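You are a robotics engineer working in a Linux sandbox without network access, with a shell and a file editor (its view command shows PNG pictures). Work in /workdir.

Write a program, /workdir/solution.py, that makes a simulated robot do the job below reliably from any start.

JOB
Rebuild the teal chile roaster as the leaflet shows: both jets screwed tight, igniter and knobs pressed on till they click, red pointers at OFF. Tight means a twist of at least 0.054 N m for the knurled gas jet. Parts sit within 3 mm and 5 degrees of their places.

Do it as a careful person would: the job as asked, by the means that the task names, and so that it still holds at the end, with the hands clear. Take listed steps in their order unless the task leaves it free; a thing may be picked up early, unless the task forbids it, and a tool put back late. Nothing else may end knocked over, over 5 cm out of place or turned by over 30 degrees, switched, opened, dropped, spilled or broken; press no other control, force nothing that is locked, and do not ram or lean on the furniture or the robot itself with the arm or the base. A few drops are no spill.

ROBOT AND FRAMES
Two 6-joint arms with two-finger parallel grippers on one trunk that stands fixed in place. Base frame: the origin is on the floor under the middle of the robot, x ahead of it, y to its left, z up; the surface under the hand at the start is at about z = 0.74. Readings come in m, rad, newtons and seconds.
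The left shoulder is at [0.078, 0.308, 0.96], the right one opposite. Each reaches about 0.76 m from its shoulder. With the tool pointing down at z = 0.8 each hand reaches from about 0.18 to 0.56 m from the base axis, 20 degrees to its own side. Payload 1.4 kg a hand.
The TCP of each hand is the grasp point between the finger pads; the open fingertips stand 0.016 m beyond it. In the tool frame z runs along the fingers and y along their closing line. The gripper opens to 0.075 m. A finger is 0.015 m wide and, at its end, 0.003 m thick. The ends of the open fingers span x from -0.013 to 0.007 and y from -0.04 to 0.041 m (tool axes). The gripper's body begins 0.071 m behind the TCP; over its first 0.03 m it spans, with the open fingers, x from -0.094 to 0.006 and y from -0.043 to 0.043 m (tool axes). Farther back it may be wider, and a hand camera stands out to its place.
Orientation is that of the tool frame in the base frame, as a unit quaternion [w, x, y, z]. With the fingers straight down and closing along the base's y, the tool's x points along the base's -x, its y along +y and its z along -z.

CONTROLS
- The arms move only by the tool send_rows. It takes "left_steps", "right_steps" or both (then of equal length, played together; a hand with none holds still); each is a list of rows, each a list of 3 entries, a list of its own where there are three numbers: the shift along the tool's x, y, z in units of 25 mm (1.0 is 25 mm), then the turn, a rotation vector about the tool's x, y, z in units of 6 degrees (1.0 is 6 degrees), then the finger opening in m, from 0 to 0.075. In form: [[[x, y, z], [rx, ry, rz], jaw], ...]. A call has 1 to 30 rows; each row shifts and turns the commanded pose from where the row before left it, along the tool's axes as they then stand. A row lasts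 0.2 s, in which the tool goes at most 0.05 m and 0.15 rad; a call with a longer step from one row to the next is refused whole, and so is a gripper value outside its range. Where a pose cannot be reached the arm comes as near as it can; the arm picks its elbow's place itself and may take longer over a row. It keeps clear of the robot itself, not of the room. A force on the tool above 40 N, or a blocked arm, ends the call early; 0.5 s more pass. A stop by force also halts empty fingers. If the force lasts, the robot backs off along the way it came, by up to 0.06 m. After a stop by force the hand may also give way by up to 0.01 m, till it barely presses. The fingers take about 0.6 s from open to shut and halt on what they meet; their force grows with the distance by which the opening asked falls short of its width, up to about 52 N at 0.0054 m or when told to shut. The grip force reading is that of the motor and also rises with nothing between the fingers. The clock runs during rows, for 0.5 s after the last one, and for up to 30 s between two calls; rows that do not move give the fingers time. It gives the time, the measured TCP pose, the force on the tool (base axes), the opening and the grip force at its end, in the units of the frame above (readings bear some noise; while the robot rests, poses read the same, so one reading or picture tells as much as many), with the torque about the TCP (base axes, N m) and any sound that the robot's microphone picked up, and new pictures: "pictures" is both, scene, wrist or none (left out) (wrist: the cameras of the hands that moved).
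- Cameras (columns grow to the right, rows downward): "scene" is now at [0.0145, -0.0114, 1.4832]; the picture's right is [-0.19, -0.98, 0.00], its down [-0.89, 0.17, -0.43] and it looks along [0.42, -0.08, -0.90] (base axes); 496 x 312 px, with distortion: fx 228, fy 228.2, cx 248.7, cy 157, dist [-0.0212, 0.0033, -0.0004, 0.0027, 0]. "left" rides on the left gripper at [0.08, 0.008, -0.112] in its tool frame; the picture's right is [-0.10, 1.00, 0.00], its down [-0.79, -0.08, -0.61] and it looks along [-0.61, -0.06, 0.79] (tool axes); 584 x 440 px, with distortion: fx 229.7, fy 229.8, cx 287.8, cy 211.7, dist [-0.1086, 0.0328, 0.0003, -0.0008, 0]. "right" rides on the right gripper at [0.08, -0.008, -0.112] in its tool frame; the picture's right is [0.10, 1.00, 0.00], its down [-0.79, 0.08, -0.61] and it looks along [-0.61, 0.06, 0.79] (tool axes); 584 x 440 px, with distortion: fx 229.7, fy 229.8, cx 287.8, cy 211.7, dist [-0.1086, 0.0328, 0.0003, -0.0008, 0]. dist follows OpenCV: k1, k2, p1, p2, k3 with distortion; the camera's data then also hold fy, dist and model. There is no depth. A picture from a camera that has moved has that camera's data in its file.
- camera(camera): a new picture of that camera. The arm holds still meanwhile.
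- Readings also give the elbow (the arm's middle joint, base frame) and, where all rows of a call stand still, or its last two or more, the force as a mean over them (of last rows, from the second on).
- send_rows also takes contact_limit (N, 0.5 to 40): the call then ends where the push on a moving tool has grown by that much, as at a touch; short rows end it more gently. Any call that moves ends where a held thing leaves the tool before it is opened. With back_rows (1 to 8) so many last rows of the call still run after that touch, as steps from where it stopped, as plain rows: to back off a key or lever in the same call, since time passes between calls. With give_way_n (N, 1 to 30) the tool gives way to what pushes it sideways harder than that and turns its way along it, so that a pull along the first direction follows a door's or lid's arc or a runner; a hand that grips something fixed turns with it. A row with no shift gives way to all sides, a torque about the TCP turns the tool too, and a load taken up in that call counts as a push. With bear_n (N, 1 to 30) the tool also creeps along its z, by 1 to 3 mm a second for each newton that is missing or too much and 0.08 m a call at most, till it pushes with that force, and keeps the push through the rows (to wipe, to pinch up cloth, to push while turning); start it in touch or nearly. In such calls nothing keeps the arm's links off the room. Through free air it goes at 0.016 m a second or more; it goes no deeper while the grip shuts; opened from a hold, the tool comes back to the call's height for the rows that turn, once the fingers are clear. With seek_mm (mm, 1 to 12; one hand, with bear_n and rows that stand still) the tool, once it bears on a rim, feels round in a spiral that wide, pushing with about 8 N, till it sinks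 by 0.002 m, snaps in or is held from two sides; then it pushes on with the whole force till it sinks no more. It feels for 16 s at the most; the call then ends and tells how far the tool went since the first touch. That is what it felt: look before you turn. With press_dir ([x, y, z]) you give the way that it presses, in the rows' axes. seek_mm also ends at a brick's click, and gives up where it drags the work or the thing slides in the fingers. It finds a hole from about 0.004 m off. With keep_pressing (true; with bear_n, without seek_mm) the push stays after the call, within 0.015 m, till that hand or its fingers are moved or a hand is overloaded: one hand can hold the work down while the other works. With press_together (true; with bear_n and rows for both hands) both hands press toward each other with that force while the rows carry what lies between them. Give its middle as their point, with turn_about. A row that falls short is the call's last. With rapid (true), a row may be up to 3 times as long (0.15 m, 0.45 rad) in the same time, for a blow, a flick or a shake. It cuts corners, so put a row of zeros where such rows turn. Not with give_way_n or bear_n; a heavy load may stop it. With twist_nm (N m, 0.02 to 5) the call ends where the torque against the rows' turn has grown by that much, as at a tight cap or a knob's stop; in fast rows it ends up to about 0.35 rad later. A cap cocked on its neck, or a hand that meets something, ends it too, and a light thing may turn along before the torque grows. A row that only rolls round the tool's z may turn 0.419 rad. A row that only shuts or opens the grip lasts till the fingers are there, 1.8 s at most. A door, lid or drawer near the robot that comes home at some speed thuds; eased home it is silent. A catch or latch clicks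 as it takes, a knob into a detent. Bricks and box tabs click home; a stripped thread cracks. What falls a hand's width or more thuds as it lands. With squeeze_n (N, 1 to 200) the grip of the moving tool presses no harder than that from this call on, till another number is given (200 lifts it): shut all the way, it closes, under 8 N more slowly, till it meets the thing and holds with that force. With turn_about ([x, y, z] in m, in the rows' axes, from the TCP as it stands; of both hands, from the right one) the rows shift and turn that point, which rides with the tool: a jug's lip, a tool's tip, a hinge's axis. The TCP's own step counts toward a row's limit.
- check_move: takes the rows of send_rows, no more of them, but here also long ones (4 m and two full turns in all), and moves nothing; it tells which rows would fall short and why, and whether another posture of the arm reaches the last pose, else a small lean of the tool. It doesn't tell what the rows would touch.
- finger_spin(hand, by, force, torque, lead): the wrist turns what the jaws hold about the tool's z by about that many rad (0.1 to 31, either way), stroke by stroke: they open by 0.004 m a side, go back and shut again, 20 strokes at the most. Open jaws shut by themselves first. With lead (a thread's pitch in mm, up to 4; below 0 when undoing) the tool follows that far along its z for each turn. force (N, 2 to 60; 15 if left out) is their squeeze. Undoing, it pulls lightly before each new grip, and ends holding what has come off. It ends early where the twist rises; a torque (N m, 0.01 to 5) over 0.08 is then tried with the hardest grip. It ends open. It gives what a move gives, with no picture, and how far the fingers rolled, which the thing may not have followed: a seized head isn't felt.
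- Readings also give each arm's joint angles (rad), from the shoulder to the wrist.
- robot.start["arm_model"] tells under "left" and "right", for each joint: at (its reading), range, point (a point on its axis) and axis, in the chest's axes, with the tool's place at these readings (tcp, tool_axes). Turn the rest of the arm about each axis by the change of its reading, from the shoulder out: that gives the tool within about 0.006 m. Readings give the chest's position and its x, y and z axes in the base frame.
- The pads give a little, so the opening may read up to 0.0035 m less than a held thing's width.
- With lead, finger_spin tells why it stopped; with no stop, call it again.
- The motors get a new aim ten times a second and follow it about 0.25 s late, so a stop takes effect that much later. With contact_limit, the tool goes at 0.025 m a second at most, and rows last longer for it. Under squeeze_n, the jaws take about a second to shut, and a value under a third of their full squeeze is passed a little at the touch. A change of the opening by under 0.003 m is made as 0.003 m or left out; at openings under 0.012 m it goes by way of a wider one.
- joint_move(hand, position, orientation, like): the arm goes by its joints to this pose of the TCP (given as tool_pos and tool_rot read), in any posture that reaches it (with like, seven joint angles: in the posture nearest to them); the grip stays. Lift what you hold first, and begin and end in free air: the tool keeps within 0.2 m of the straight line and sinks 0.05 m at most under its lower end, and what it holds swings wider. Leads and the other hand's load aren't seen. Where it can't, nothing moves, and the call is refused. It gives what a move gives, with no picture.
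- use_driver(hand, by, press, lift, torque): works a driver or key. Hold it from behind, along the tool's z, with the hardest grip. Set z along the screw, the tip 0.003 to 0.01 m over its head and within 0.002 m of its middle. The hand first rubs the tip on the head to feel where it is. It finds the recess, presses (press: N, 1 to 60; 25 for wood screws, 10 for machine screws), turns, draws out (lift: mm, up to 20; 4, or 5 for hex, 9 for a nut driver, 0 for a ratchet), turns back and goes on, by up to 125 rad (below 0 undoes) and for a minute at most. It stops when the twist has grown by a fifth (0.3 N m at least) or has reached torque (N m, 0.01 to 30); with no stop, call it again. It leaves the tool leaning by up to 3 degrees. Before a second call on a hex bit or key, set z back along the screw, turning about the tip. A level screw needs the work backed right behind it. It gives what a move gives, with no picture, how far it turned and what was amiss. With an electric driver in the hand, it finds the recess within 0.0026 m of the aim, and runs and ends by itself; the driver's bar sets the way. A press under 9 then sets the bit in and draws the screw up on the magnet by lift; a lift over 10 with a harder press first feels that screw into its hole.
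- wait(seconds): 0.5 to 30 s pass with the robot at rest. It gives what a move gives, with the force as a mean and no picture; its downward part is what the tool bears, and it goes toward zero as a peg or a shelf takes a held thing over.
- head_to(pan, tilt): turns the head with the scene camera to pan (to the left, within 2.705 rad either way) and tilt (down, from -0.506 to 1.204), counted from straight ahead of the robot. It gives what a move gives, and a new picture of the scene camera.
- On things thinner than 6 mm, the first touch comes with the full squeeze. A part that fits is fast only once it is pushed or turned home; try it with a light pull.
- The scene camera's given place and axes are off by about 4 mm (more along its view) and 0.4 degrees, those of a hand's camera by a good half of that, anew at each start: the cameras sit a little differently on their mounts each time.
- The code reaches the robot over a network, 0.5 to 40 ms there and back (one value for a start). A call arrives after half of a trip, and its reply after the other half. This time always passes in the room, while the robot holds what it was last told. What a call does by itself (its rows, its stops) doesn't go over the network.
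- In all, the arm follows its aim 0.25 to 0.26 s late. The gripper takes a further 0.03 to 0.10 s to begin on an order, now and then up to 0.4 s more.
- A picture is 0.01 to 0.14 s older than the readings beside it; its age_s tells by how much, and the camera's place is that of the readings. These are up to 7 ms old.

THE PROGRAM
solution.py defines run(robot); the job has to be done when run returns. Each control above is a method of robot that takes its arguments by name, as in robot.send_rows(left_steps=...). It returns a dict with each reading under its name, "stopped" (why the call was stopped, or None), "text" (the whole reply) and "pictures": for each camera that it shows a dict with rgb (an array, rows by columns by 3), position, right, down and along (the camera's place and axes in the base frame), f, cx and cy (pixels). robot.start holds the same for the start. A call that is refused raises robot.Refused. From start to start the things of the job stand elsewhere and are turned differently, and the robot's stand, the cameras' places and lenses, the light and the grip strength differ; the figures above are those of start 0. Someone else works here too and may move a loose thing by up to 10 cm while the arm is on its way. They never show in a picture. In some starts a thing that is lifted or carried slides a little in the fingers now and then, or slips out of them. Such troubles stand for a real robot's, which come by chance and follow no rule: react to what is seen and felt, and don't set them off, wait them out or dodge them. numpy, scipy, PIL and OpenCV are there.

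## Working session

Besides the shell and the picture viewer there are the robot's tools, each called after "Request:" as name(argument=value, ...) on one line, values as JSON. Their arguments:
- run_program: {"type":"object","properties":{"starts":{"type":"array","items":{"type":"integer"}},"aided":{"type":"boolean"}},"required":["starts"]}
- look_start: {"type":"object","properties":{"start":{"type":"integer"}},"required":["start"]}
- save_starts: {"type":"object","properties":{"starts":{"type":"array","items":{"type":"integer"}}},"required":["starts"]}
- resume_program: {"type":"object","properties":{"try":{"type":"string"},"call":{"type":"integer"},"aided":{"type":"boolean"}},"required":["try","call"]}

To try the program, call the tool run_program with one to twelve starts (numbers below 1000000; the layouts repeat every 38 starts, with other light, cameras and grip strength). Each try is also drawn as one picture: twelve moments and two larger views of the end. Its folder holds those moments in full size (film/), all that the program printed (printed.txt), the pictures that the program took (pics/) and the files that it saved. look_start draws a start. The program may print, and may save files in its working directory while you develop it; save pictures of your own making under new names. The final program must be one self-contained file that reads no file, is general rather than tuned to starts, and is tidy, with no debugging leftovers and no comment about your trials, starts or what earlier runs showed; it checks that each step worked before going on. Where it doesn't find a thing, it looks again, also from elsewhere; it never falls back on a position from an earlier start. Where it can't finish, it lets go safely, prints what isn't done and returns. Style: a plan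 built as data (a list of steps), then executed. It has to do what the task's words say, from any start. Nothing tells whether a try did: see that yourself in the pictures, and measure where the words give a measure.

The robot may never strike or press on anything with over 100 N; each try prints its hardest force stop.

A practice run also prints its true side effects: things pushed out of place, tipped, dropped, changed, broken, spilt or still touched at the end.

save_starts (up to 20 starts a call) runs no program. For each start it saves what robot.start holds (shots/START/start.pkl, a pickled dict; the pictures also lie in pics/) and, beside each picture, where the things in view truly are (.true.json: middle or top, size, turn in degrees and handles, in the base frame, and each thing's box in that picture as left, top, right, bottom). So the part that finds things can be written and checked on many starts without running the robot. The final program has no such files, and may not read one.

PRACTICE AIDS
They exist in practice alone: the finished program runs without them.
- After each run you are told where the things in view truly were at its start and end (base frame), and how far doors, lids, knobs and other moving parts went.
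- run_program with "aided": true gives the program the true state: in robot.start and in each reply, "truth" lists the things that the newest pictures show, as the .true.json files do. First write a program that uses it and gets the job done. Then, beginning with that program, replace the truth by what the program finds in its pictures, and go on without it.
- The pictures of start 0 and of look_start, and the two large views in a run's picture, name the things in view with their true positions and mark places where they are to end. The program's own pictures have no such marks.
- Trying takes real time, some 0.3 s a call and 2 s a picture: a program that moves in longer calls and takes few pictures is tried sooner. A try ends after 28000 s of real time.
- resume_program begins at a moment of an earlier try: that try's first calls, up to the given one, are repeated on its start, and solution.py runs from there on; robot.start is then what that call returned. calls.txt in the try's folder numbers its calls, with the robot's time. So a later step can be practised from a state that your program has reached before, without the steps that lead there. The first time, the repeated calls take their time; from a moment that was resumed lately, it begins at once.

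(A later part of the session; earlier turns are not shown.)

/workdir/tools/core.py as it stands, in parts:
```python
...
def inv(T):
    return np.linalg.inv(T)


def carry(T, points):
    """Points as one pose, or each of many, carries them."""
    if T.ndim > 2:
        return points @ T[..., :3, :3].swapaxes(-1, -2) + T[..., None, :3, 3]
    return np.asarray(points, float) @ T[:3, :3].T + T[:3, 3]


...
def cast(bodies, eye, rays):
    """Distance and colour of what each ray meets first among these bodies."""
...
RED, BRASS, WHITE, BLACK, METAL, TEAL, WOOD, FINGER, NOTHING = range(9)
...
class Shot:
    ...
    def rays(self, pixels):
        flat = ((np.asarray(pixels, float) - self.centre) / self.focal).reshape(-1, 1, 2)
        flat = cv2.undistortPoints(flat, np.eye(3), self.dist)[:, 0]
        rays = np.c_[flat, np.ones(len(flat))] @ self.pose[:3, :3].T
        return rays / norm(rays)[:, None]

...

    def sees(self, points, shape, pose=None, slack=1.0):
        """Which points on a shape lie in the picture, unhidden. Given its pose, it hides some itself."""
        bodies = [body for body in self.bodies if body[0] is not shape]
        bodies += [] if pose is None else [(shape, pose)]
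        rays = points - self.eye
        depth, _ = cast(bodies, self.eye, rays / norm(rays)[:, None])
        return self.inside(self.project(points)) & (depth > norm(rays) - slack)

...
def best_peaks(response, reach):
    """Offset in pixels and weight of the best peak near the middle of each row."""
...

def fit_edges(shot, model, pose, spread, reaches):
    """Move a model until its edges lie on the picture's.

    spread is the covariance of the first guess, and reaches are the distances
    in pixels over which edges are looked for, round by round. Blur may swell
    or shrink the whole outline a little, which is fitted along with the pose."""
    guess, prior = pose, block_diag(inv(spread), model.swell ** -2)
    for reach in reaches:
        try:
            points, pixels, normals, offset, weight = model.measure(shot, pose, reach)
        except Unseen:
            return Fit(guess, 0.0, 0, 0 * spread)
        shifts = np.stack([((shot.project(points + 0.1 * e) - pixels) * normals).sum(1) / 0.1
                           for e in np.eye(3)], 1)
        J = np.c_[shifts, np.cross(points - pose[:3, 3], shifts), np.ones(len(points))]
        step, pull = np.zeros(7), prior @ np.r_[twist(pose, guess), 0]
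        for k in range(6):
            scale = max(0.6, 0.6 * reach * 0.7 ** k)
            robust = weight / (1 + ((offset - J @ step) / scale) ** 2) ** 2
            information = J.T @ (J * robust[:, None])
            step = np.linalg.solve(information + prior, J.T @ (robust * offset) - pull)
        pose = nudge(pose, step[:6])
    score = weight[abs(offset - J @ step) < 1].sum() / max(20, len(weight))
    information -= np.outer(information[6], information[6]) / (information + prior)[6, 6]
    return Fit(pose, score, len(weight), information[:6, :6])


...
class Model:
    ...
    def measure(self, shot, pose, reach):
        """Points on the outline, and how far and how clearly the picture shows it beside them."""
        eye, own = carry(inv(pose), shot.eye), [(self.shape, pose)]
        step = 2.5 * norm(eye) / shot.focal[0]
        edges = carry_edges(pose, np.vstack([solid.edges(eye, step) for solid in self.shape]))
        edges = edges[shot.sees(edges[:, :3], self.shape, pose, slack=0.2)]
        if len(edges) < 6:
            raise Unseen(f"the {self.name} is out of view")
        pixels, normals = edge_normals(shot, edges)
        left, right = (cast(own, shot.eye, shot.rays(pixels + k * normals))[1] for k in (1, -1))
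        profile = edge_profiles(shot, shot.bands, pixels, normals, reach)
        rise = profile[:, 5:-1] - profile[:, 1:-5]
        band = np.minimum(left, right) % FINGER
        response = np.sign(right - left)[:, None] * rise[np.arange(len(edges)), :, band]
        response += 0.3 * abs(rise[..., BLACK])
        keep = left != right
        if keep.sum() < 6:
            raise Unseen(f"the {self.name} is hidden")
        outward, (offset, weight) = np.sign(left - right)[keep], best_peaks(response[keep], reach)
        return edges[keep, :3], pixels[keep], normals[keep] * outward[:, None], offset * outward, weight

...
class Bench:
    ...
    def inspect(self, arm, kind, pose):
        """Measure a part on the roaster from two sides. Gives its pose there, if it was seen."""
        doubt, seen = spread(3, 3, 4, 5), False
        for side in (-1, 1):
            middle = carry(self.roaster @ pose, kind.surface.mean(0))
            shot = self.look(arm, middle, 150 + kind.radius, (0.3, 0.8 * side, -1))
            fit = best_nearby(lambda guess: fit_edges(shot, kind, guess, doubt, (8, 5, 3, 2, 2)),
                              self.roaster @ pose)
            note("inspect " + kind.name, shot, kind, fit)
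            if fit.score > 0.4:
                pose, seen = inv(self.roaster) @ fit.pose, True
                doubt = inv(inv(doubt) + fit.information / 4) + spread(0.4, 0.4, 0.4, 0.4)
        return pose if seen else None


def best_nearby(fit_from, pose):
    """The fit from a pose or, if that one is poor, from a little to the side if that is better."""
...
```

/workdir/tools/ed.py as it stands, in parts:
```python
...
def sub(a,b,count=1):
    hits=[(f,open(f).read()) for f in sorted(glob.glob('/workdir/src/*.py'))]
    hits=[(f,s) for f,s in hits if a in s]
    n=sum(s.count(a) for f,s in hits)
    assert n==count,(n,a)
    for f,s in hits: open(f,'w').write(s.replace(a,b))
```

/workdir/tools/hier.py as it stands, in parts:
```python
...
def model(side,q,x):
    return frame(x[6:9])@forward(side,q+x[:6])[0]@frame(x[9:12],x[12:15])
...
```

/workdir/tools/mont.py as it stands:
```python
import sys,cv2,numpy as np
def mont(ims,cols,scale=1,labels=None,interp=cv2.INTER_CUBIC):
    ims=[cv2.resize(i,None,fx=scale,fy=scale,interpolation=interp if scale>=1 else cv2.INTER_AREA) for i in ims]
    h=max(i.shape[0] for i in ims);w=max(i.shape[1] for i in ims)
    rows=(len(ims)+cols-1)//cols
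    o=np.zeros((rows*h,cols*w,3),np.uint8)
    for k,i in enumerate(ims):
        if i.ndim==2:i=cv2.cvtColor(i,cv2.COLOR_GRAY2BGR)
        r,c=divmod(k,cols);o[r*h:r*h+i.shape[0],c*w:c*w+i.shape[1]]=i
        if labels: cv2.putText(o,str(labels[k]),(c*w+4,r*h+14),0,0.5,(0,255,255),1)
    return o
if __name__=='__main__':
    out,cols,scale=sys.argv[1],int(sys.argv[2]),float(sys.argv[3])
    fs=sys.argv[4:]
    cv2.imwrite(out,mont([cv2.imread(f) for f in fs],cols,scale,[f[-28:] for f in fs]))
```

```bash
cd /workdir; cat src/84*
```

```text
# --------------------------------------------------------- moving the parts

HOPS = [(0, 0), (1, 0), (-1, 0), (0, 1), (0, -1), (0, 0),
        (2, 0), (-2, 0), (1, 1), (-1, -1), (1, -1), (-1, 1), (0, 0)]


def clear_height(grip, grasp, top):
    """By how much the fingers have to rise from a grasp to be clear of what they straddle."""
    return top + 9 - carry(grasp, hand_points(grip.opening)[0])[:, 2].min()


def top_of(kind, pose):
    return carry(pose, kind.surface)[:, 2].max()


def hover(bench, arm, grip, pose):
    """Bring the open hand to rest at a pose above a grasp, and take a picture."""
    arm.jaw = grip.opening
    bench.move(arm, pose)
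    arm.settle(pose, tries=1)
    return bench.shoot(arm)


def reach_down(arm, grasp, height):
    """Bring the open hand down to a grasp from that height."""
    if norm((grasp - arm.pose)[:2, 3]) > 2:
        arm.settle(raised(grasp, height), 1.5, 2, PADS[:3, 3])
    arm.line(grasp)
    arm.settle(grasp, 0.8, 3, PADS[:3, 3])
    note("reached", twist(arm.pose, grasp))
    if arm.pose[2, 3] > grasp[2, 3] + 4:
        raise Trouble("something is in the fingers' way")


def close_on(arm, grip, grasp, height):
    """Go down to a grasp and take hold. Gives the pose of the still open hand."""
    reach_down(arm, grasp, height)
    reached = arm.pose
    arm.grip(0, squeeze_n=grip.squeeze)
    note("gripped", arm.width, grip.width, twist(arm.pose, grasp))
    if not grip.fits(arm.width):
        raise Trouble("the fingers did not close on the part")
    return reached


def let_go(arm, grip, height):
    arm.relax()
    arm.grip(grip.opening)
    arm.load = None
    arm.line(raised(arm.pose, height))


def approach(bench, arm, part, grip, grasp):
    """Measure a part anew from above a grasp on it. Gives the hand's pose for it and the height."""
    planned = part.pose @ grasp
    height = clear_height(grip, planned, top_of(part.kind, part.pose))
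    pose = bench.remeasure(arm, hover(bench, arm, grip, raised(planned, height)), part).pose @ grasp
    moved = twist(pose, planned)
    if part not in bench.loose or norm(moved[:3]) > 12 or norm(moved[3:]) > 0.25:
        raise Trouble(f"the {part.kind.name} is not where it was")
    return pose, height


def pick(bench, route):
    arm, part, grip = route.arm, route.part, route.grip
    grasp, height = approach(bench, arm, part, grip, route.grasp)
    reached = close_on(arm, grip, grasp, height)
    # The fingers square the part up between them, but not along their faces.
    offset = twist(inv(reached @ PADS) @ grasp @ PADS, np.eye(4)) * (1, 0, 1, 0, 1, 0)
    bench.forget(part)
    arm.load, arm.hold, arm.weight = part, grip, part.kind.weight
    arm.held = PADS @ nudge(np.eye(4), offset) @ inv(route.grasp @ PADS)
    arm.line(raised(arm.pose, part.kind.lift + 10))


def rake(bench, part):
    """Roll a lying part out into the open, with one fingertip behind it and the other ahead."""
    cost, arm, start, pull = plan_rake(bench, part)
    note("rake", cost, start, pull)
    if cost > 2 * HOPELESS:
        bench.forget(part)
        raise Trouble(f"no finger gets behind the {part.kind.name}")
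    start, height = approach(bench, arm, part, RAKE, inv(part.pose) @ start)
    reach_down(arm, start, height)
    arm.line(pull @ start, 4)
    arm.settle(pull @ start, tries=1)
    part.pose = pull @ part.pose
    arm.line(raised(arm.pose, height + 10))
    bench.remeasure(arm, bench.shoot(arm), part)


def fetch(bench, step):
    """Take up the part for a step that is easiest to bring to its seat, or first set it free."""
    route = min((Route(bench, part, step) for part in bench.search(step.kind)),
                key=lambda route: route.cost)
    note("route", route.cost, route.arm.side, route.part.pose, route.part.pose @ route.grasp)
    if route.cost > CRAMPED and tilt_of(route.part.pose) > 80:
        rake(bench, route.part)
    elif route.cost < HOPELESS:
        pick(bench, route)
    else:
        bench.forget(route.part)
        raise Trouble(f"the {step.kind.name} lies where no hand can take it")


def measure_load(arm, shot):
    """Fit the part in the hand, which may have slid between the pads."""
    if not arm.hold.fits(arm.width):
        raise Trouble(f"the {arm.load.kind.name} is no longer in the hand")
    hand, kind = arm.pose, arm.load.kind
    lever = np.eye(6)
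    lever[:3, 3:] = np.cross(np.eye(3), (arm.held - PADS)[:3, 3]).T
    lever = np.kron(np.eye(2), hand[:3, :3]) @ lever
    doubt = lever @ np.diag(np.r_[2, 0.7, 1.2, np.radians([1.5, 3, 2])] ** 2) @ lever.T
    fit = best_nearby(lambda guess: fit_edges(shot, kind, guess, doubt, (9, 6, 4, 3, 2, 2)),
                      hand @ arm.held)
    note("load " + kind.name, shot, kind, fit, twist(inv(hand) @ fit.pose, arm.held))
    if fit.score > 0.4:
        arm.held = inv(hand) @ fit.pose


def lower(arm, pose, height):
    """Let the load down with a shake and lean on it a little. Gives the height where it stays."""
    path = [arm.aim(raised(pose, z)) for z in np.linspace(height, 0, int(height / 4.5) + 2)[1:]]
    arm.weight = 0.0
    arm.play(np.vstack([q + 0.6 * DITHER for q in [*path, arm.aim(pose, (0, 0, -2.5))]]))
    return (arm.pose @ arm.held - pose @ arm.held)[2, 3]


def put(bench, arm, station):
    """Set the load down at a pose in the roaster's frame. If it rests too high, try around there."""
    def hand(height=0.0, shift=(0, 0)):
        return at(*shift, height) @ bench.roaster @ station @ inv(arm.held)

    part, kind, depths = arm.load, arm.load.kind, []
    on_roaster = station[2, 3] > -20
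    bench.move(arm, hand(kind.lift + 8))
    for hop in HOPS:
        arm.weight = kind.weight
        arm.settle(hand(kind.lift + 8), tries=1)
        shot = bench.shoot(arm)
        measure_load(arm, shot)
        if on_roaster and ROASTER not in shot.landmarks and not bench.surveyed:
            raise Unseen("the roaster is not where it was")
        ahead = (hand() @ arm.held - shot.pose)[:2, 3]
        shift = kind.play * np.array([ahead, ahead[::-1] * (-1, 1)]).T @ hop / norm(ahead)
        arm.settle(hand(kind.lift, shift), 0.5, 4, arm.held[:3, 3])
        note("poised", bench, arm, station, shift)
        depths.append(lower(arm, hand(0, shift), kind.lift))
        note("lowered", bench, arm, station, depths[-1])
        if not on_roaster or depths[-1] < max(2.7, max(depths) - 3.5):
            break
    part.pose = arm.pose @ arm.held
    let_go(arm, arm.hold, clear_height(arm.hold, arm.pose, top_of(kind, part.pose)))
    bench.loose.append(part)
    return part


def confirm(bench, arm, step, part):
    """Look whether a part sits on its seat, and book it so."""
    pose = bench.inspect(arm, step.kind, inv(bench.roaster) @ part.pose)
    if pose is None:
        bench.forget(part)
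        raise Trouble(f"the {step.kind.name} is not on its seat")
    off, turn = (pose - step.seat)[:3, 3], wrap(yaw_of(inv(step.seat) @ pose), step.kind.symmetry)
    note("confirm", off, tilt_of(pose), turn)
    part.pose = bench.roaster @ pose
    if norm(off[:2]) > 2.6 or abs(off[2]) > 2.6 or tilt_of(pose) > 4 or (
            abs(turn) > 4.5 and step.kind.symmetry != ROUND):
        raise Trouble(f"the {step.kind.name} does not sit right")
    bench.loose.remove(part)
    bench.fitted.append(step)


def deliver(bench, step):
    """Bring the part in the hand to its seat, or to where a hand can take it better."""
    arm = bench.carrier
    route = Route(bench, arm.load, step)
    note("station", route.cost, route.final, route.station)
    station = route.station if route.cost < 2 * HOPELESS else arm.load.pose
    part = put(bench, arm, inv(bench.roaster) @ station)
    if route.final and station is route.station:
        confirm(bench, arm, step, part)
    else:
        part.pose = bench.rest(part.kind, part.pose)[0]


# ----------------------------------------------------- fastening the parts

SWING = 109.0    # degrees that the wrist rolls to either side


def take_seated(bench, arm, grip, grasp, top):
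    """Take hold of something on the roaster, by a grasp and below a top in the roaster's frame."""
    height = clear_height(grip, grasp, top)
    shot = hover(bench, arm, grip, raised(bench.roaster @ grasp, height))
    if ROASTER not in shot.landmarks and not bench.surveyed:
        raise Unseen("the roaster is not where it was")
    close_on(arm, grip, bench.roaster @ grasp, height)
    return height


def screw(bench, step):
    """Screw a jet down in strokes of the wrist, until it holds against three fresh grips running."""
    def grasp(yaw):
        point = carry(bench.roaster @ step.seat, (0, 0, max(0.5, 3 - turned / 360)))
        return pinch(point, arm.heading(point) + yaw)

    def roll(start, angle):
        """Turn clockwise. Gives the twist in N m, as the motor and the joint's lag tell it."""
        arm.play([arm.aim(grasp(yaw)) for yaw in np.linspace(start, start - angle, angle // 8 + 2)[1:]])
        lag = (arm.command - arm.bias - arm.q)[5]
        return (arm.reply[arm.side + "_torque"][2] + lag * STIFFNESS[5] / 1000) / 2

    def regrip(yaw):
        """Open, roll back if the wrist is near its limit, and close again."""
        arm.relax()
        arm.grip(grip.opening)
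        if yaw < 31 - SWING:
            arm.follow([arm.aim(grasp(back)) for back in np.linspace(yaw, SWING, 20)], 46)
            yaw = SWING
        arm.settle(grasp(yaw), 1.2, 2)
        arm.grip(0, squeeze_n=grip.squeeze)
        if not grip.fits(arm.width):
            raise Trouble("the fingers did not close on the jet")
        return yaw

    grip, turned, holds, last_hold = Grip(None, 13.7, 23, 30), 0, 0, 0
    arm = bench.nearer_arm(carry(bench.roaster, step.seat[:3, 3]))
    take_seated(bench, arm, grip, inv(bench.roaster) @ grasp(-20), top_of(JET, step.seat))
    arm.grip(grip.opening)
    idle, yaw = np.mean([roll(start, 20) for start in (-20, -40, -60)]), -80
    while holds < 3:
        if turned > 1700:
            raise Trouble("the jet does not get tight")
        if yaw < 31 - SWING or (holds and last_hold == turned):
            yaw = regrip(yaw)
        angle = 31 if 45 < turned < 1000 and not holds else 8
        effort = roll(yaw, angle) - idle
        yaw, turned = yaw - angle, turned + angle
        if effort > 0.1:
            holds, last_hold = holds + 1, turned
        elif turned > last_hold + 32:
            holds = 0
        note("screw", turned, effort, idle, arm.width, twist(arm.pose, grasp(yaw)))
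    let_go(arm, grip, 25)


def press(bench, step):
    """Push a part home, harder and harder until it clicks."""
    grip, relief = step.kind.grips[-1], bench.relief(without=step)
    grasps = (step.seat @ step.kind.turns[:, None] @ grip.poses).reshape(-1, 4, 4)
    costs = np.array([hand_costs(arm, bench.roaster @ grasps, grip.opening, relief) for arm in bench.arms])
    side, best = np.unravel_index(costs.argmin(), costs.shape)
    arm = bench.arms[side]
    note("press", costs.min(), arm.side, bench.roaster @ grasps[best])
    height = take_seated(bench, arm, grip, grasps[best], top_of(step.kind, step.seat))
    pose, clicks = arm.pose, arm.clicks
    for force in range(8, 37, 4):
        arm.follow([arm.aim(pose, (0, 0, -force))], 15)
        arm.play([arm.command] * 2)
        note("push", force, twist(arm.pose, pose), arm.clicks - clicks)
        if arm.clicks > clicks:
            return let_go(arm, grip, height)
    raise Trouble(f"the {step.kind.name} does not click")


# ------------------------------------------------------ sliding the roaster

STRETCH = 12.0    # by so much the arm gives before the roaster follows


def drag(arm, shift):
    """Pull what the hand holds along the table, building up the force that it takes."""
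    goal, force = frame(shift) @ arm.pose, 9.0
    for _ in range(14):
        left = (goal - arm.pose)[:3, 3] * (1, 1, 0)
        if left @ shift < 8 * norm(shift):
            break
        way = left / norm(left)
        pose = frame(-way * max(0, norm(left) - 20)) @ goal
        arm.follow([arm.aim(pose, way * force + (0, 0, 6))], 15)
        force = np.clip(force + 0.15 * (pose - arm.pose)[:3, 3] @ way, 0, 17)
    note("drag", arm.pose, twist(arm.pose, goal), force, arm.width)


def towing_grasp(bench, arm):
    """A grasp on the fitting that is nearest to the robot on the roaster's middle line."""
    yaw, sign = yaw_of(bench.roaster), -np.sign(SHOULDER[arm.side][1])
    if abs(yaw) < 90:
        point, yaw, grip = (*SOCKET, 1.0), 45 * sign, Grip(None, 18.8, 33)
    else:
        point, yaw, grip = (42.6, 0, 0.5), wrap(yaw + 180) + 90 * sign, Grip(None, 4.8, 19)
    grasps = pinches(carry(bench.roaster, point), [yaw], range(0, 50, 3))
    cost = arm.strain(grasps) + arm.strain(raised(grasps, 20)) + 0.5 * tilt_of(grasps)
    if cost.min() == np.inf:
        raise Trouble("the roaster is out of reach")
    return grip, inv(bench.roaster) @ grasps[cost.argmin()]


def bring_roaster(bench):
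    """Slide the roaster straight in, to where upright hands can work on it."""
    arm = bench.nearer_arm(bench.roaster[:3, 3])
    lane = carry(bench.roaster, (-32, 0, 0))[1]
    goal = 345 if abs(yaw_of(bench.roaster)) < 90 else 320
    for _ in range(6):
        if bench.roaster[0, 3] < goal + 18:
            return
        grip, grasp = towing_grasp(bench, arm)
        take_seated(bench, arm, grip, grasp, 9)
        start = arm.pose
        try:
            drag(arm, np.array([max(-100, goal - bench.roaster[0, 3]) - STRETCH,
                                np.clip(lane - start[1, 3], -10, 10), 0]))
            arm.relax()
        finally:
            bench.calibration.put(ROASTER, frame((arm.pose - start)[:3, 3]) @ bench.roaster, 6, 3)
        let_go(arm, grip, 35)
        if ROASTER not in bench.shoot(arm).landmarks:
            bench.survey_roaster(arm)
    raise Trouble("the roaster does not come within reach")
```

```bash
cd /workdir; cat tools/dr.py tools/lg.py tools/nv.py tools/build.py tools/ed.py; ls tools; cat tools/fake.py
```

```text
"""logging harness around core.run for practice runs"""
import sys; sys.path.insert(0,'/workdir/tools')
from dv import *
import dv, core, traceback
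LOG=[None]; BENCH=[None]; T0=time.time()
def say(*a):
    print(f'#{REC[0].n} t{REC[0].t:.0f}',*a,file=LOG[0],flush=True)
class Rec2(Rec):
    def __getattr__(s,name):
        if name.startswith('_'): raise AttributeError(name)
        if name=='Refused': return s._r.Refused
        def f(**k):
            try: r=getattr(s._r,name)(**k)
            except s._r.Refused as e: s.n+=1; say('REFUSED',name,str(e)[:300]); raise
            s.n+=1; s.log.append((name,{a:b for a,b in k.items() if 'steps' not in a},{a:b for a,b in r.items() if a not in('pictures','text')})); s.t=r.get('time_s',s.t)
            if r.get('truth') is not None and r.get('pictures'): s.truth=r['truth']
            extra=' | '.join(l for l in r['text'].split('\n') if l.strip() and not l.startswith(('left_','right_','chest','time_s','head pan','left joints','right joints','stops so far')))
            if extra and name not in('camera','head_to') or r.get('stopped'): say('   **',name,extra[:300])
            return r
        return f
NAMES={getattr(core,v).name:k for k,v in KINDNAMES.items()}
def middle(kind): return (kind.surface.min(0)+kind.surface.max(0))/2
def versus(kind,pose):
    c=carry(pose,middle(kind)); ts=[t for t in REC[0].truth if t['name']==NAMES[kind.name]]
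    if not ts: return ''
    t=min(ts,key=lambda t:norm(1000*np.array(t['centre'])-c)); p=1000*np.array(t['centre'])
    out='| err %s'%(c-p)
    R=[x for x in REC[0].truth if x['name']=='chile roaster']
    if R:
        R=true_roaster(R); l=carry(inv(R),p)
        if abs(l[0]+32)<150 and abs(l[1])<130: out+=' rel %s true %s'%(carry(inv(BENCH[0].roaster),c)-l,l-(0,0,middle(kind)[2]))
    out+=' tilt %.0f'%t['tilt']
    if kind.symmetry!=ROUND: out+=' dyaw %.1f'%wrap(yaw_of(pose)-yaw_of(part_pose(t)),180)
    return out
def show(x):
    return fmt(x) if isinstance(x,np.ndarray) and x.shape==(4,4) else fmtw(x) if isinstance(x,np.ndarray) and x.shape==(6,) else '%.2f'%x if isinstance(x,float) else x
PICS={}
def keep(tag,shot,pose):
    rec=REC[0]
    if id(shot.rgb) not in PICS: PICS[id(shot.rgb)]=(shot.rgb,cv2.imencode('.jpg',shot.rgb,[cv2.IMWRITE_JPEG_QUALITY,97,cv2.IMWRITE_JPEG_SAMPLING_FACTOR,cv2.IMWRITE_JPEG_SAMPLING_FACTOR_444])[1])
    rec.notes.append(dict(tag=tag,n=rec.n,jpg=PICS[id(shot.rgb)][1],pic=dict(f=shot.focal[0],fy=shot.focal[1],cx=shot.centre[0],cy=shot.centre[1],dist=shot.dist),cam=shot.pose.copy(),
        bodies=[(shape_name(s),p) for s,p in shot.bodies],pose=pose,truth=rec.truth,roaster=BENCH[0].roaster,width=[a.width for a in BENCH[0].arms]))
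    for k in list(PICS)[:-3]: del PICS[k]
def shape_name(s):
    for m in (*KINDS,*LANDMARKS):
        if m.shape is s: return m.name
    return next(w for w in range(-5,82) if hand_shape(w) is s)
def named(n): return hand_shape(n) if isinstance(n,int) else next(m for m in (*KINDS,*LANDMARKS) if m.name==n).shape
def reshot(n): return Shot(dict(n['pic'],rgb=cv2.imdecode(n['jpg'],1)),n['cam'],[(named(s),p) for s,p in n['bodies']])
def _note(tag,*a):
    if len(a)>=3 and isinstance(a[2],Fit):
        shot,model,fit=a[:3]
        if fit.pose is None: return say(tag,'none')
        if tag.startswith('sight') and (fit.count<60 or (model is not ROASTER and fit.score<0.42)): return
        if tag.startswith('stock') and fit.score<0.3: return
        extra=versus(model,fit.pose) if isinstance(model,Kind) else ''
        R=[x for x in REC[0].truth if x['name']=='chile roaster']
        if model is ROASTER and R: extra='| err '+fmtw(twist(BENCH[0].roaster,true_roaster(R)))
        say(tag,*([] if tag.startswith('sight') else [fmt(fit.pose)]),'s%.2f n%d'%(fit.score,fit.count),*map(show,a[3:]),extra); keep(tag,shot,fit.pose)
    elif tag in('poised','lowered'):
        b,arm,station,x=a; say(tag,fmtw(twist(inv(b.roaster)@arm.pose@arm.held,station)),show(x),'w%.1f'%arm.width,'bend %.2f'%arm.q[2])
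    else: say(tag,*map(show,a))
core.note=_note
_Bench=core.Bench
def go(robot,body=None,state=None):
    LOG[0]=open('log.txt','w')
    class B(_Bench):
        def __new__(cls,r):
            if state:
                b=pickle.load(open(glob.glob('/workdir/runs/'+state)[0],'rb')); b.robot._r=robot; REC[0]=b.robot
            else: b=_Bench(r)
            BENCH[0]=b; return b
    REC[0]=Rec2(robot); core.Bench=B
    persist=core.persist
    def logged(bench,work,*a):
        say('=====',work.__name__,*[s.name for s in a],'real %.0f cpu %.0f'%(time.time()-T0,time.process_time())); return persist(bench,work,*a)
    core.persist=logged
    try:
        if body: body(B(REC[0]))
        else: core.run(REC[0])
    except Exception: traceback.print_exc(); traceback.print_exc(file=LOG[0])
    finally:
        say('end real %.0f cpu %.0f'%(time.time()-T0,time.process_time())); pickle.dump(REC[0].notes,open('notes.pkl','wb')); pickle.dump(REC[0].log[1:],open('log.pkl','wb'))
import sys,glob,re
# lg.py run [start] [level] [from] [to]
run=int(sys.argv[1]); start=sys.argv[2] if len(sys.argv)>2 else '*'; level=int(sys.argv[3]) if len(sys.argv)>3 else 0
lo=int(sys.argv[4]) if len(sys.argv)>4 else 0; hi=int(sys.argv[5]) if len(sys.argv)>5 else 10**9
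for f in sorted(glob.glob(f'/workdir/runs/{run:03d}_start{start}/log.txt')):
    print('#####',f.split('/')[-2]); L=open(f).read().split('\n'); row=''
    for i,l in enumerate(L):
        m=re.match(r'#(\d+) t(\d+) +(.*)',l)
        if not m:
            if l: print(l[:200])
            continue
        n,t,x=int(m[1]),m[2],m[3]
        if not lo<=n<=hi: continue
        if level>=1:
            if level==1 and (re.match(r'sight (stand|board)|stock|push|reached|station .* True',x) or (x.startswith('sight') and float(re.search(r's(\d\.\d+)',x)[1])>=0.5) or (x.startswith('screw') and 'screw' in L[i+1] and 'screw' in L[min(i+2,len(L)-1)] and 'screw' in L[min(i+3,len(L)-1)])): continue
            if level==1: x=re.sub(r'^((?:load|inspect|again) [a-z ]+?) \([^)]*\)',r'\1',x)
            print(f'#{n}',re.sub(r'  +',' ',x)[:190]); continue
        w=x.split()
        if x.startswith('====='):
            if w[1] in('screw','press'): row+=' '+w[1].upper(); continue
            if row: print(row)
            row=f'#{n} t{t} '+(' '.join(w[-7:-4]) if w[1]=='seat_part' else w[1])+':'
        elif x.startswith('TROUBLE'): row+=f' !!#{n}[{x[8:70]}]'
        elif x.startswith('route'): row+=' %s%.0f'%(w[2][0].upper(),float(w[1]))
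        elif x.startswith('station') and w[2]=='False': row+=' via'
        elif x.startswith('lowered'): row+=' d'+re.search(r'\) (\S+)',x)[1][:-1]
        elif x.startswith(('load','inspect')): row+=' '+x[0]+re.search(r' s\d?(\.\d+)',x)[1]
        elif x.startswith('confirm'): row+=' '+re.sub(r'\[ +','[',re.sub(r'  +',' ',x[8:]))
        elif x.startswith('screw') and not 'screw' in L[i+1].split()[2:3]: row+=' %.0f/%s'%(float(w[1]),w[2])
        elif x.startswith('push') and w[-1]=='1': row+=' '+w[1]+'N'
        elif x.startswith('**') and 'heard: snap' not in x or x.startswith('REFUSED'): row+=f' #{n}<{x[3:70]}>'
        elif x.startswith('end'): row+=f' END t{t} '+x[4:]
    if row: print(row)
"""nv.py run start out n1,n2.. [tagprefix] [half] : crops of fits"""
import sys; sys.path.insert(0,'/workdir/tools')
from dr import *
def model_of(tag): return next((m for m in (*KINDS,*LANDMARKS) if tag.endswith(m.name)),None)
def view(items,out,half=45,scale=5,cols=4,plain=False):
    ims=[];lab=[]
    for n in items:
        m=model_of(n['tag']); s=reshot(n); c=carry(n['pose'],middle(m)) if isinstance(m,Kind) else n['pose'][:3,3]
        if plain: ims.append(crop(big(s,scale),s,c,half,scale)[...,::-1]); lab.append('')
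        ims.append(crop(wire(s,m.shape,n['pose'],scale,step=1.5),s,c,half,scale)[...,::-1]); lab.append(f"#{n['n']} {n['tag']}")
    cv2.imwrite('/workdir/v/'+out,mont(ims,cols,1,lab))
def pickn(run,start,calls,pre=('inspect','load','again')):
    return [n for n in notes(run,start) if n['n'] in calls and n['tag'].startswith(pre)]
if __name__=='__main__':
    a=sys.argv; half=int(a[5]) if len(a)>5 else 45
    view(pickn(int(a[1]),'start'+a[2],list(map(int,a[3].split(','))),tuple(a[4].split(',')) if len(a)>4 else ('inspect','load','again')),'a.png',half,max(1,round(200/half)),plain=len(a)>6)
import glob,sys
src=''.join(open(f).read() for f in sorted(glob.glob('/workdir/src/*.py')))
open('/workdir/tools/core.py','w').write(src)
if 'final' in sys.argv: open('/workdir/solution.py','w').write(src.rstrip()+'\n')
print(src.count('\n'),'lines')
import glob
def sub(a,b,count=1):
    hits=[(f,open(f).read()) for f in sorted(glob.glob('/workdir/src/*.py'))]
    hits=[(f,s) for f,s in hits if a in s]
    n=sum(s.count(a) for f,s in hits)
    assert n==count,(n,a)
    for f,s in hits: open(f,'w').write(s.replace(a,b))
__pycache__
b32_1.pkl
b32_11.pkl
b32_12.pkl
b32_17.pkl
b32_4.pkl
b32_6.pkl
b32_7.pkl
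b32_9.pkl
build.py
bundle.py
bundle2.py
core.py
d32.pkl
dev.py
dims.py
dr.py
dv.py
ed.py
eng.py
err1.py
err2.py
fake.py
fing.py
geo1.pkl
geo1.py
geo2.pkl
geo2.py
hier.py
lg.py
mkset.py
mont.py
nv.py
pr.sh
set32.pkl
sw33_1.pkl
sw33_6.pkl
sweep.py
t_det.py
t_insp.py
t_over.py
vis.py
import sys; sys.path.insert(0,'/workdir/tools')
from dv import *
core.note=lambda *a:None
START=pickle.load(open('/workdir/shots/0/start.pkl','rb'))
def fake_bench(s,drag=True,L=None,flip=0):
    b=Bench(Fake(START)); L=L or layout(s); c=b.calibration; rng=np.random.default_rng(s)
    R=true_roaster(L)
    if drag: R[0,3]=352 if abs(yaw_of(R))<90 else 327
    c.put(ROASTER,R,1,1)
    sup=sorted([part_pose(t) for t in L if t['name']=='pan support'],key=lambda T:T[1,3])
    S=sup[0]@at(0,109,-6); S=at(*S[:2,3],740,wrap(yaw_of(S),180)); c.put(STAND,S,1,1); c.put(BOARD,at(S[0,3]+112,S[1,3]+590,740),1,1)
    for t in L:
        if t['name'] in KINDNAMES:
            T=part_pose(t); k=kind_of(t)
            if k is IGNITER and t['tilt']>45: T=at(*(1000*np.array(t['centre'][:2])),740,t['yaw']+180*flip)@at(3,0,0)@k.rests[1]
            if k is KNOB: T=T@at(0,0,0,rng.choice([0,180]))
            if k is not SUPPORT: b.loose.append(Part(k,T))
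    b.loose+=[Part(SUPPORT,h) for h in b.homes(SUPPORT)]
    for k in(JET,IGNITER):
        for h in b.homes(k):
            if b.missing(k) and all(norm((p.pose-h)[:3,3])>10 for p in b.loose): b.loose.append(Part(k,h))
    return b
def lean(T): return np.degrees(np.arccos(-T[2,2]))*(1 if T[2,0]<=0 else -1)
def plan(b,step):
    txt=''
    for n in range(5):
        r=min((Route(b,p,step) for p in b.loose if p.kind is step.kind),key=lambda r:r.cost)
        if r.cost>HOPELESS: txt+=' FAIL%.0f'%r.cost; break
        a=r.arm; W=r.part.pose@r.grasp; a.hold=r.grip; a.held=inv(r.grasp); a.load=r.part; b.loose.remove(r.part)
        d=Route(b,r.part,step); a.load=None; b.loose.append(r.part); V=d.station@r.grasp
        txt+=('%.0f'%r.cost if n==0 else '+')+a.side[0].upper()+'%s%.0f/%.1f>%.0f'%('abc'[step.kind.grips.index(r.grip)],lean(W),a.angles(W)[2],lean(V))
        r.part.pose=d.station
        if d.final: break
    b.loose.remove(r.part); b.fitted.append(step); return txt
if __name__=='__main__':
    for s in map(int,sys.argv[1:]):
        b=fake_bench(s); t0=time.time()
        print(s,' '.join(plan(b,step) for step in PLAN),'t%.0f'%(time.time()-t0),flush=True)
```

View /workdir/start0/pics/000_scene.png

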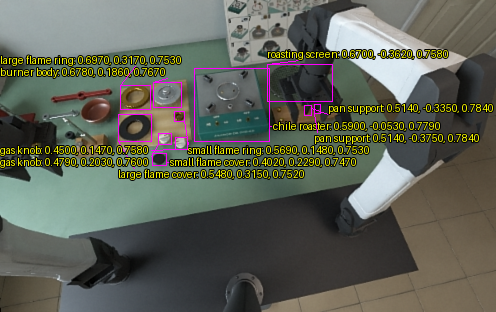

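```bash
cd /workdir/tools; cat dv.py | head -80; python - <<'E'
from ed import sub
sub('''def fit_edges(shot, model, pose, spread, reaches):
    """Move a model until its edges lie on the picture's.

    spread is the covariance of the first guess, and reaches are the distances
    in pixels over which edges are looked for, round by round. Blur may swell
    or shrink the whole outline a little, which is fitted along with the pose."""
    guess, prior = pose, block_diag(inv(spread), model.swell ** -2)
''','''def fit_edges(shot, model, guess, spread, reaches, start=None):
    """Move a model from a guess, or from another start, until its edges lie on the picture's.

    spread is the covariance of the guess, and reaches are the distances in
    pixels over which edges are looked for, round by round. Blur may swell or
    shrink the whole outline a little, which is fitted along with the pose."""
    pose, prior = guess if start is None else start, block_diag(inv(spread), model.swell ** -2)
''')
sub('''            fit = best_nearby(lambda guess: fit_edges(shot, kind, guess, doubt, (8, 5, 3, 2, 2)),
                              self.roaster @ pose)
''','''            guess = self.roaster @ pose
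            fit = best_nearby(lambda start: fit_edges(shot, kind, guess, doubt, (8, 5, 3, 2, 2), start), guess)
''')
sub('''    fit = best_nearby(lambda guess: fit_edges(shot, kind, guess, doubt, (9, 6, 4, 3, 2, 2)),
                      hand @ arm.held)
''','''    guess = hand @ arm.held
    fit = best_nearby(lambda start: fit_edges(shot, kind, guess, doubt, (9, 6, 4, 3, 2, 2), start), guess)
''')
sub('''        keep = left != right
''','''        outward = np.sign(left - right)
        behind = cast(others, shot.eye, shot.rays(pixels + 2 * normals * outward[:, None]))[1]
        keep = (left != right) & ~((band == BLACK) & np.isin(behind, (BLACK, FINGER)))
''')
sub('''        outward, (offset, weight) = np.sign(left - right)[keep], best_peaks(response[keep], reach)
''','''        outward, (offset, weight) = outward[keep], best_peaks(response[keep], reach)
''')
sub('''        eye, own = carry(inv(pose), shot.eye), [(self.shape, pose)]
''','''        eye, own, others = carry(inv(pose), shot.eye), [(self.shape, pose)], shot.others(self.shape)
''')
sub('''        bodies = [body for body in self.bodies if body[0] is not shape]
        bodies += [] if pose is None else [(shape, pose)]
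''','''        bodies = self.others(shape) + ([] if pose is None else [(shape, pose)])
''')
sub('''    def sees(self, points''','''    def others(self, shape):
        return [body for body in self.bodies if body[0] is not shape]

    def sees(self, points''')
E
python build.py; cd ..; python tools/lg.py 37 '*' 0 | grep -E '#####|small' | cut -c1-260
```

```text
"""dev helpers around core"""
import sys; sys.path.insert(0,'/workdir/tools')
from core import *
import core, pickle, glob, time, os
from mont import mont
np.set_printoptions(precision=1,suppress=True,linewidth=170)
def save(f,im): cv2.imwrite('/workdir/v/'+f,im[...,::-1])
def load(run,start='*'): return pickle.load(open(glob.glob(f'/workdir/runs/{run:03d}_*{start}/log.pkl')[0],'rb'))
def fmt(T): return '(%.1f %.1f %.1f | yaw %.1f tilt %.1f)'%(*T[:3,3],yaw_of(T),tilt_of(T))
def fmtw(d): return '(%.1f %.1f %.1f | %.1f %.1f %.1f)'%(*d[:3],*np.degrees(d[3:]))
def true_roaster(truth):
    t=[t for t in truth if t['name']=='chile roaster'][0]
    return at(t['centre'][0]*1000,t['centre'][1]*1000,800,t['yaw']+90)@at(23,0,0)
def dots(im,px,col,scale,r=6):
    for q in px:
        if np.isfinite(q).all() and abs(q).max()<2000: cv2.circle(im,tuple((((q+.5)*scale-.5)*8).round().astype(int)),r,col,-1,cv2.LINE_AA,3)
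def big(shot,scale=2,gamma=0.75): return cv2.resize((255*(shot.rgb/255.)**gamma).astype(np.uint8),None,fx=scale,fy=scale,interpolation=cv2.INTER_CUBIC)
def draw(shot,model,pose,scale=2,im=None):
    im=big(shot,scale) if im is None else im
    P,px,n,off,w=model.measure(shot,pose,2); ok=(w>0.2)&(abs(off)<1)
    dots(im,px[ok],(0,255,0),scale); dots(im,px[~ok],(255,0,0),scale); return im
def wire(shot,shape,pose,scale=2,im=None,col=(255,0,255),step=2,hide=True):
    im=big(shot,scale) if im is None else im
    P=carry(pose,np.vstack([s.edges(carry(inv(pose),shot.eye),step) for s in shape])[:,:3])
    if hide:
        r=P-shot.eye; P=P[cast([(shape,pose)],shot.eye,r/norm(r)[:,None])[0]>norm(r)-0.5]
    dots(im,shot.project(P),col,scale,5); return im
def crop(im,shot,p,half,scale):
    c=((shot.project(p)+.5)*scale).astype(int); h=int(half*scale)
    im=cv2.copyMakeBorder(im,4*h,4*h,4*h,4*h,cv2.BORDER_CONSTANT); c=np.clip(c,-2*h,[im.shape[1]-6*h,im.shape[0]-6*h])+4*h
    return im[c[1]-h:c[1]+h,c[0]-h:c[0]+h]
class Fake:
    def __init__(s,start): s.start=start

class Rec:
    """records calls, keeps truth, numbers calls"""
    def __init__(s,robot): s._r=robot; s.start=robot.start; s.log=[('start',{},robot.start)]; s.n=0; s.truth=list(robot.start.get('truth') or []); s.t=0; s.notes=[]
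    def __getstate__(s): return dict(start=s.start,n=s.n,truth=s.truth,t=s.t)
    def __setstate__(s,d): s.__dict__.update(d); s.log=[]; s.notes=[]
    def __getattr__(s,name):
        if name.startswith('_'): raise AttributeError(name)
        if name=='Refused': return s._r.Refused
        def f(**k):
            r=getattr(s._r,name)(**k); s.n+=1; s.log.append((name,k,r)); s.t=r.get('time_s',s.t)
            if r.get('truth'): s.truth=r['truth']
            extra=' | '.join(l for l in r['text'].split('\n') if l.strip() and not l.startswith(('left_','right_','chest','time_s','head pan','left joints','right joints')))
            if extra and name not in('camera','head_to') or r.get('stopped'): print(f'   #{s.n} t{s.t:.0f} {name}: {extra[:400]}')
            return r
        return f
REC=[None]
def say(*a): print(f'#{REC[0].n} t{REC[0].t:.0f}',*a,flush=True)
def _note(tag,*a):
    rec=REC[0]
    if len(a)>=3 and isinstance(a[2],Fit):
        shot,model,fit=a[:3]; say(tag,fmt(fit.pose),'score %.2f n %d'%(fit.score,fit.count),*[fmtw(x) if isinstance(x,np.ndarray) and x.shape==(6,) else x for x in a[3:]])
        keep(tag,shot,fit.pose)
    else: say(tag,*[fmt(x) if isinstance(x,np.ndarray) and x.shape==(4,4) else fmtw(x) if isinstance(x,np.ndarray) and x.shape==(6,) else '%.2f'%x if isinstance(x,float) else x for x in a])
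def keep(tag,shot,pose=None,**k):
    rec=REC[0]
    rec.notes.append(dict(tag=tag,n=rec.n,pic=dict(rgb=shot.rgb,f=shot.focal[0],fy=shot.focal[1],cx=shot.centre[0],cy=shot.centre[1],dist=shot.dist),cam=shot.pose.copy(),bodies=list(shot.bodies),pose=pose,truth=rec.truth,**k))
core.note=_note
def reshot(n): return Shot(n['pic'],n['cam'],n['bodies'])
def notes(run,start='*'): return pickle.load(open(glob.glob(f'/workdir/runs/{run:03d}_*{start}/notes.pkl')[0],'rb'))
def begin(robot,state=None):
    if state:
        b=pickle.load(open(glob.glob('/workdir/runs/'+state)[0],'rb')); b.robot._r=robot; REC[0]=b.robot; return b
    REC[0]=Rec(robot); return Bench(REC[0])
def mark(b,tag=''):
    pickle.dump(b,open(f'state{REC[0].n}.pkl','wb')); say('== checkpoint',tag)
def end():
    rec=REC[0]; pickle.dump(rec.notes,open('notes.pkl','wb'))
    pickle.dump([(n,k,{a:b for a,b in r.items() if a!='pictures'}) for n,k,r in rec.log],open('log.pkl','wb'))
def things(name): return [t for t in REC[0].truth if t['name']==name]
def show(arm,tag,T=None):
    r=arm.reply; h=arm.side; J=forward(h,arm.q)[1]; W=np.linalg.solve(J.T,STIFFNESS*(arm.command-arm.bias-arm.q))
    say(tag,h,fmt(arm.pose),'' if T is None else 'err '+fmtw(twist(arm.pose,T)),'F',np.array(r.get(h+'_mean force',r[h+'_wrist_force'])),'Fk',W[:3],'Tz',r[h+'_torque'][2],'w %.1f'%arm.width,'g',r[h+'_grip_force'])
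def plane(shot,T,xr,yr,res=0.2,step=10,gamma=0.6,vertical=False):
    """picture laid on the x-y plane of T (or its x-z plane), x to the right, y/z up, with a grid"""
    xs=np.arange(xr[0],xr[1],res); ys=np.arange(yr[1],yr[0],-res); X,Y=np.meshgrid(xs,ys)
    P=np.stack([X,0*X,Y] if vertical else [X,Y,0*X],-1)
1961 lines
##### 037_start0
#724 t1323 small flame ring: L10 l.76 d0.5 i.90 i.79 [-0. -0.9 1.7] 3.90 0.06
#752 t1376 small flame cover: L5 l.70 d0.7 i.44 i.37 [1.8 -6. 1.1] 2.91 -0.11 !!#780[the small flame cover does not sit right] R0 l.75 d6.0 l.61 d5.1 l.67 d-0.1 i.61 i.40 [0.2 -8.9 6.1] 3.50 0.04 !!#827[the small flame cover does not sit right] R1 !!#832[the s
##### 037_start1
##### 037_start10
##### 037_start11
#580 t1079 small flame ring: L4 l.77 d1.4 i.78 i.76 [1.6 0.4 1.2] 4.19 0.32 !!#606[the small flame ring does not sit right] L4 l.77 d5.3 l.79 d11.7 l.84 d5.3 i.82 i.75 [1.7 0.8 1.5] 6.47 0.63 !!#653[the small flame ring does not sit right] L4 l.76 d12.1 l.74 d
##### 037_start20
##### 037_start32
##### 037_start34
##### 037_start9
#515 t989 small flame ring: L4 l.95 d3.9 l.90 d9.9 l.89 d3.6 i.95 i.74 [-0. 3. 4.7] 1.78 -0.08 !!#552[the small flame ring does not sit right] L3 l.89 d5.3 l.88 d11.4 l.79 d5.0 i.94 i.78 [-1.4 1.5 1.4] 5.08 0.87 !!#593[the small flame ring does not sit right] 
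```

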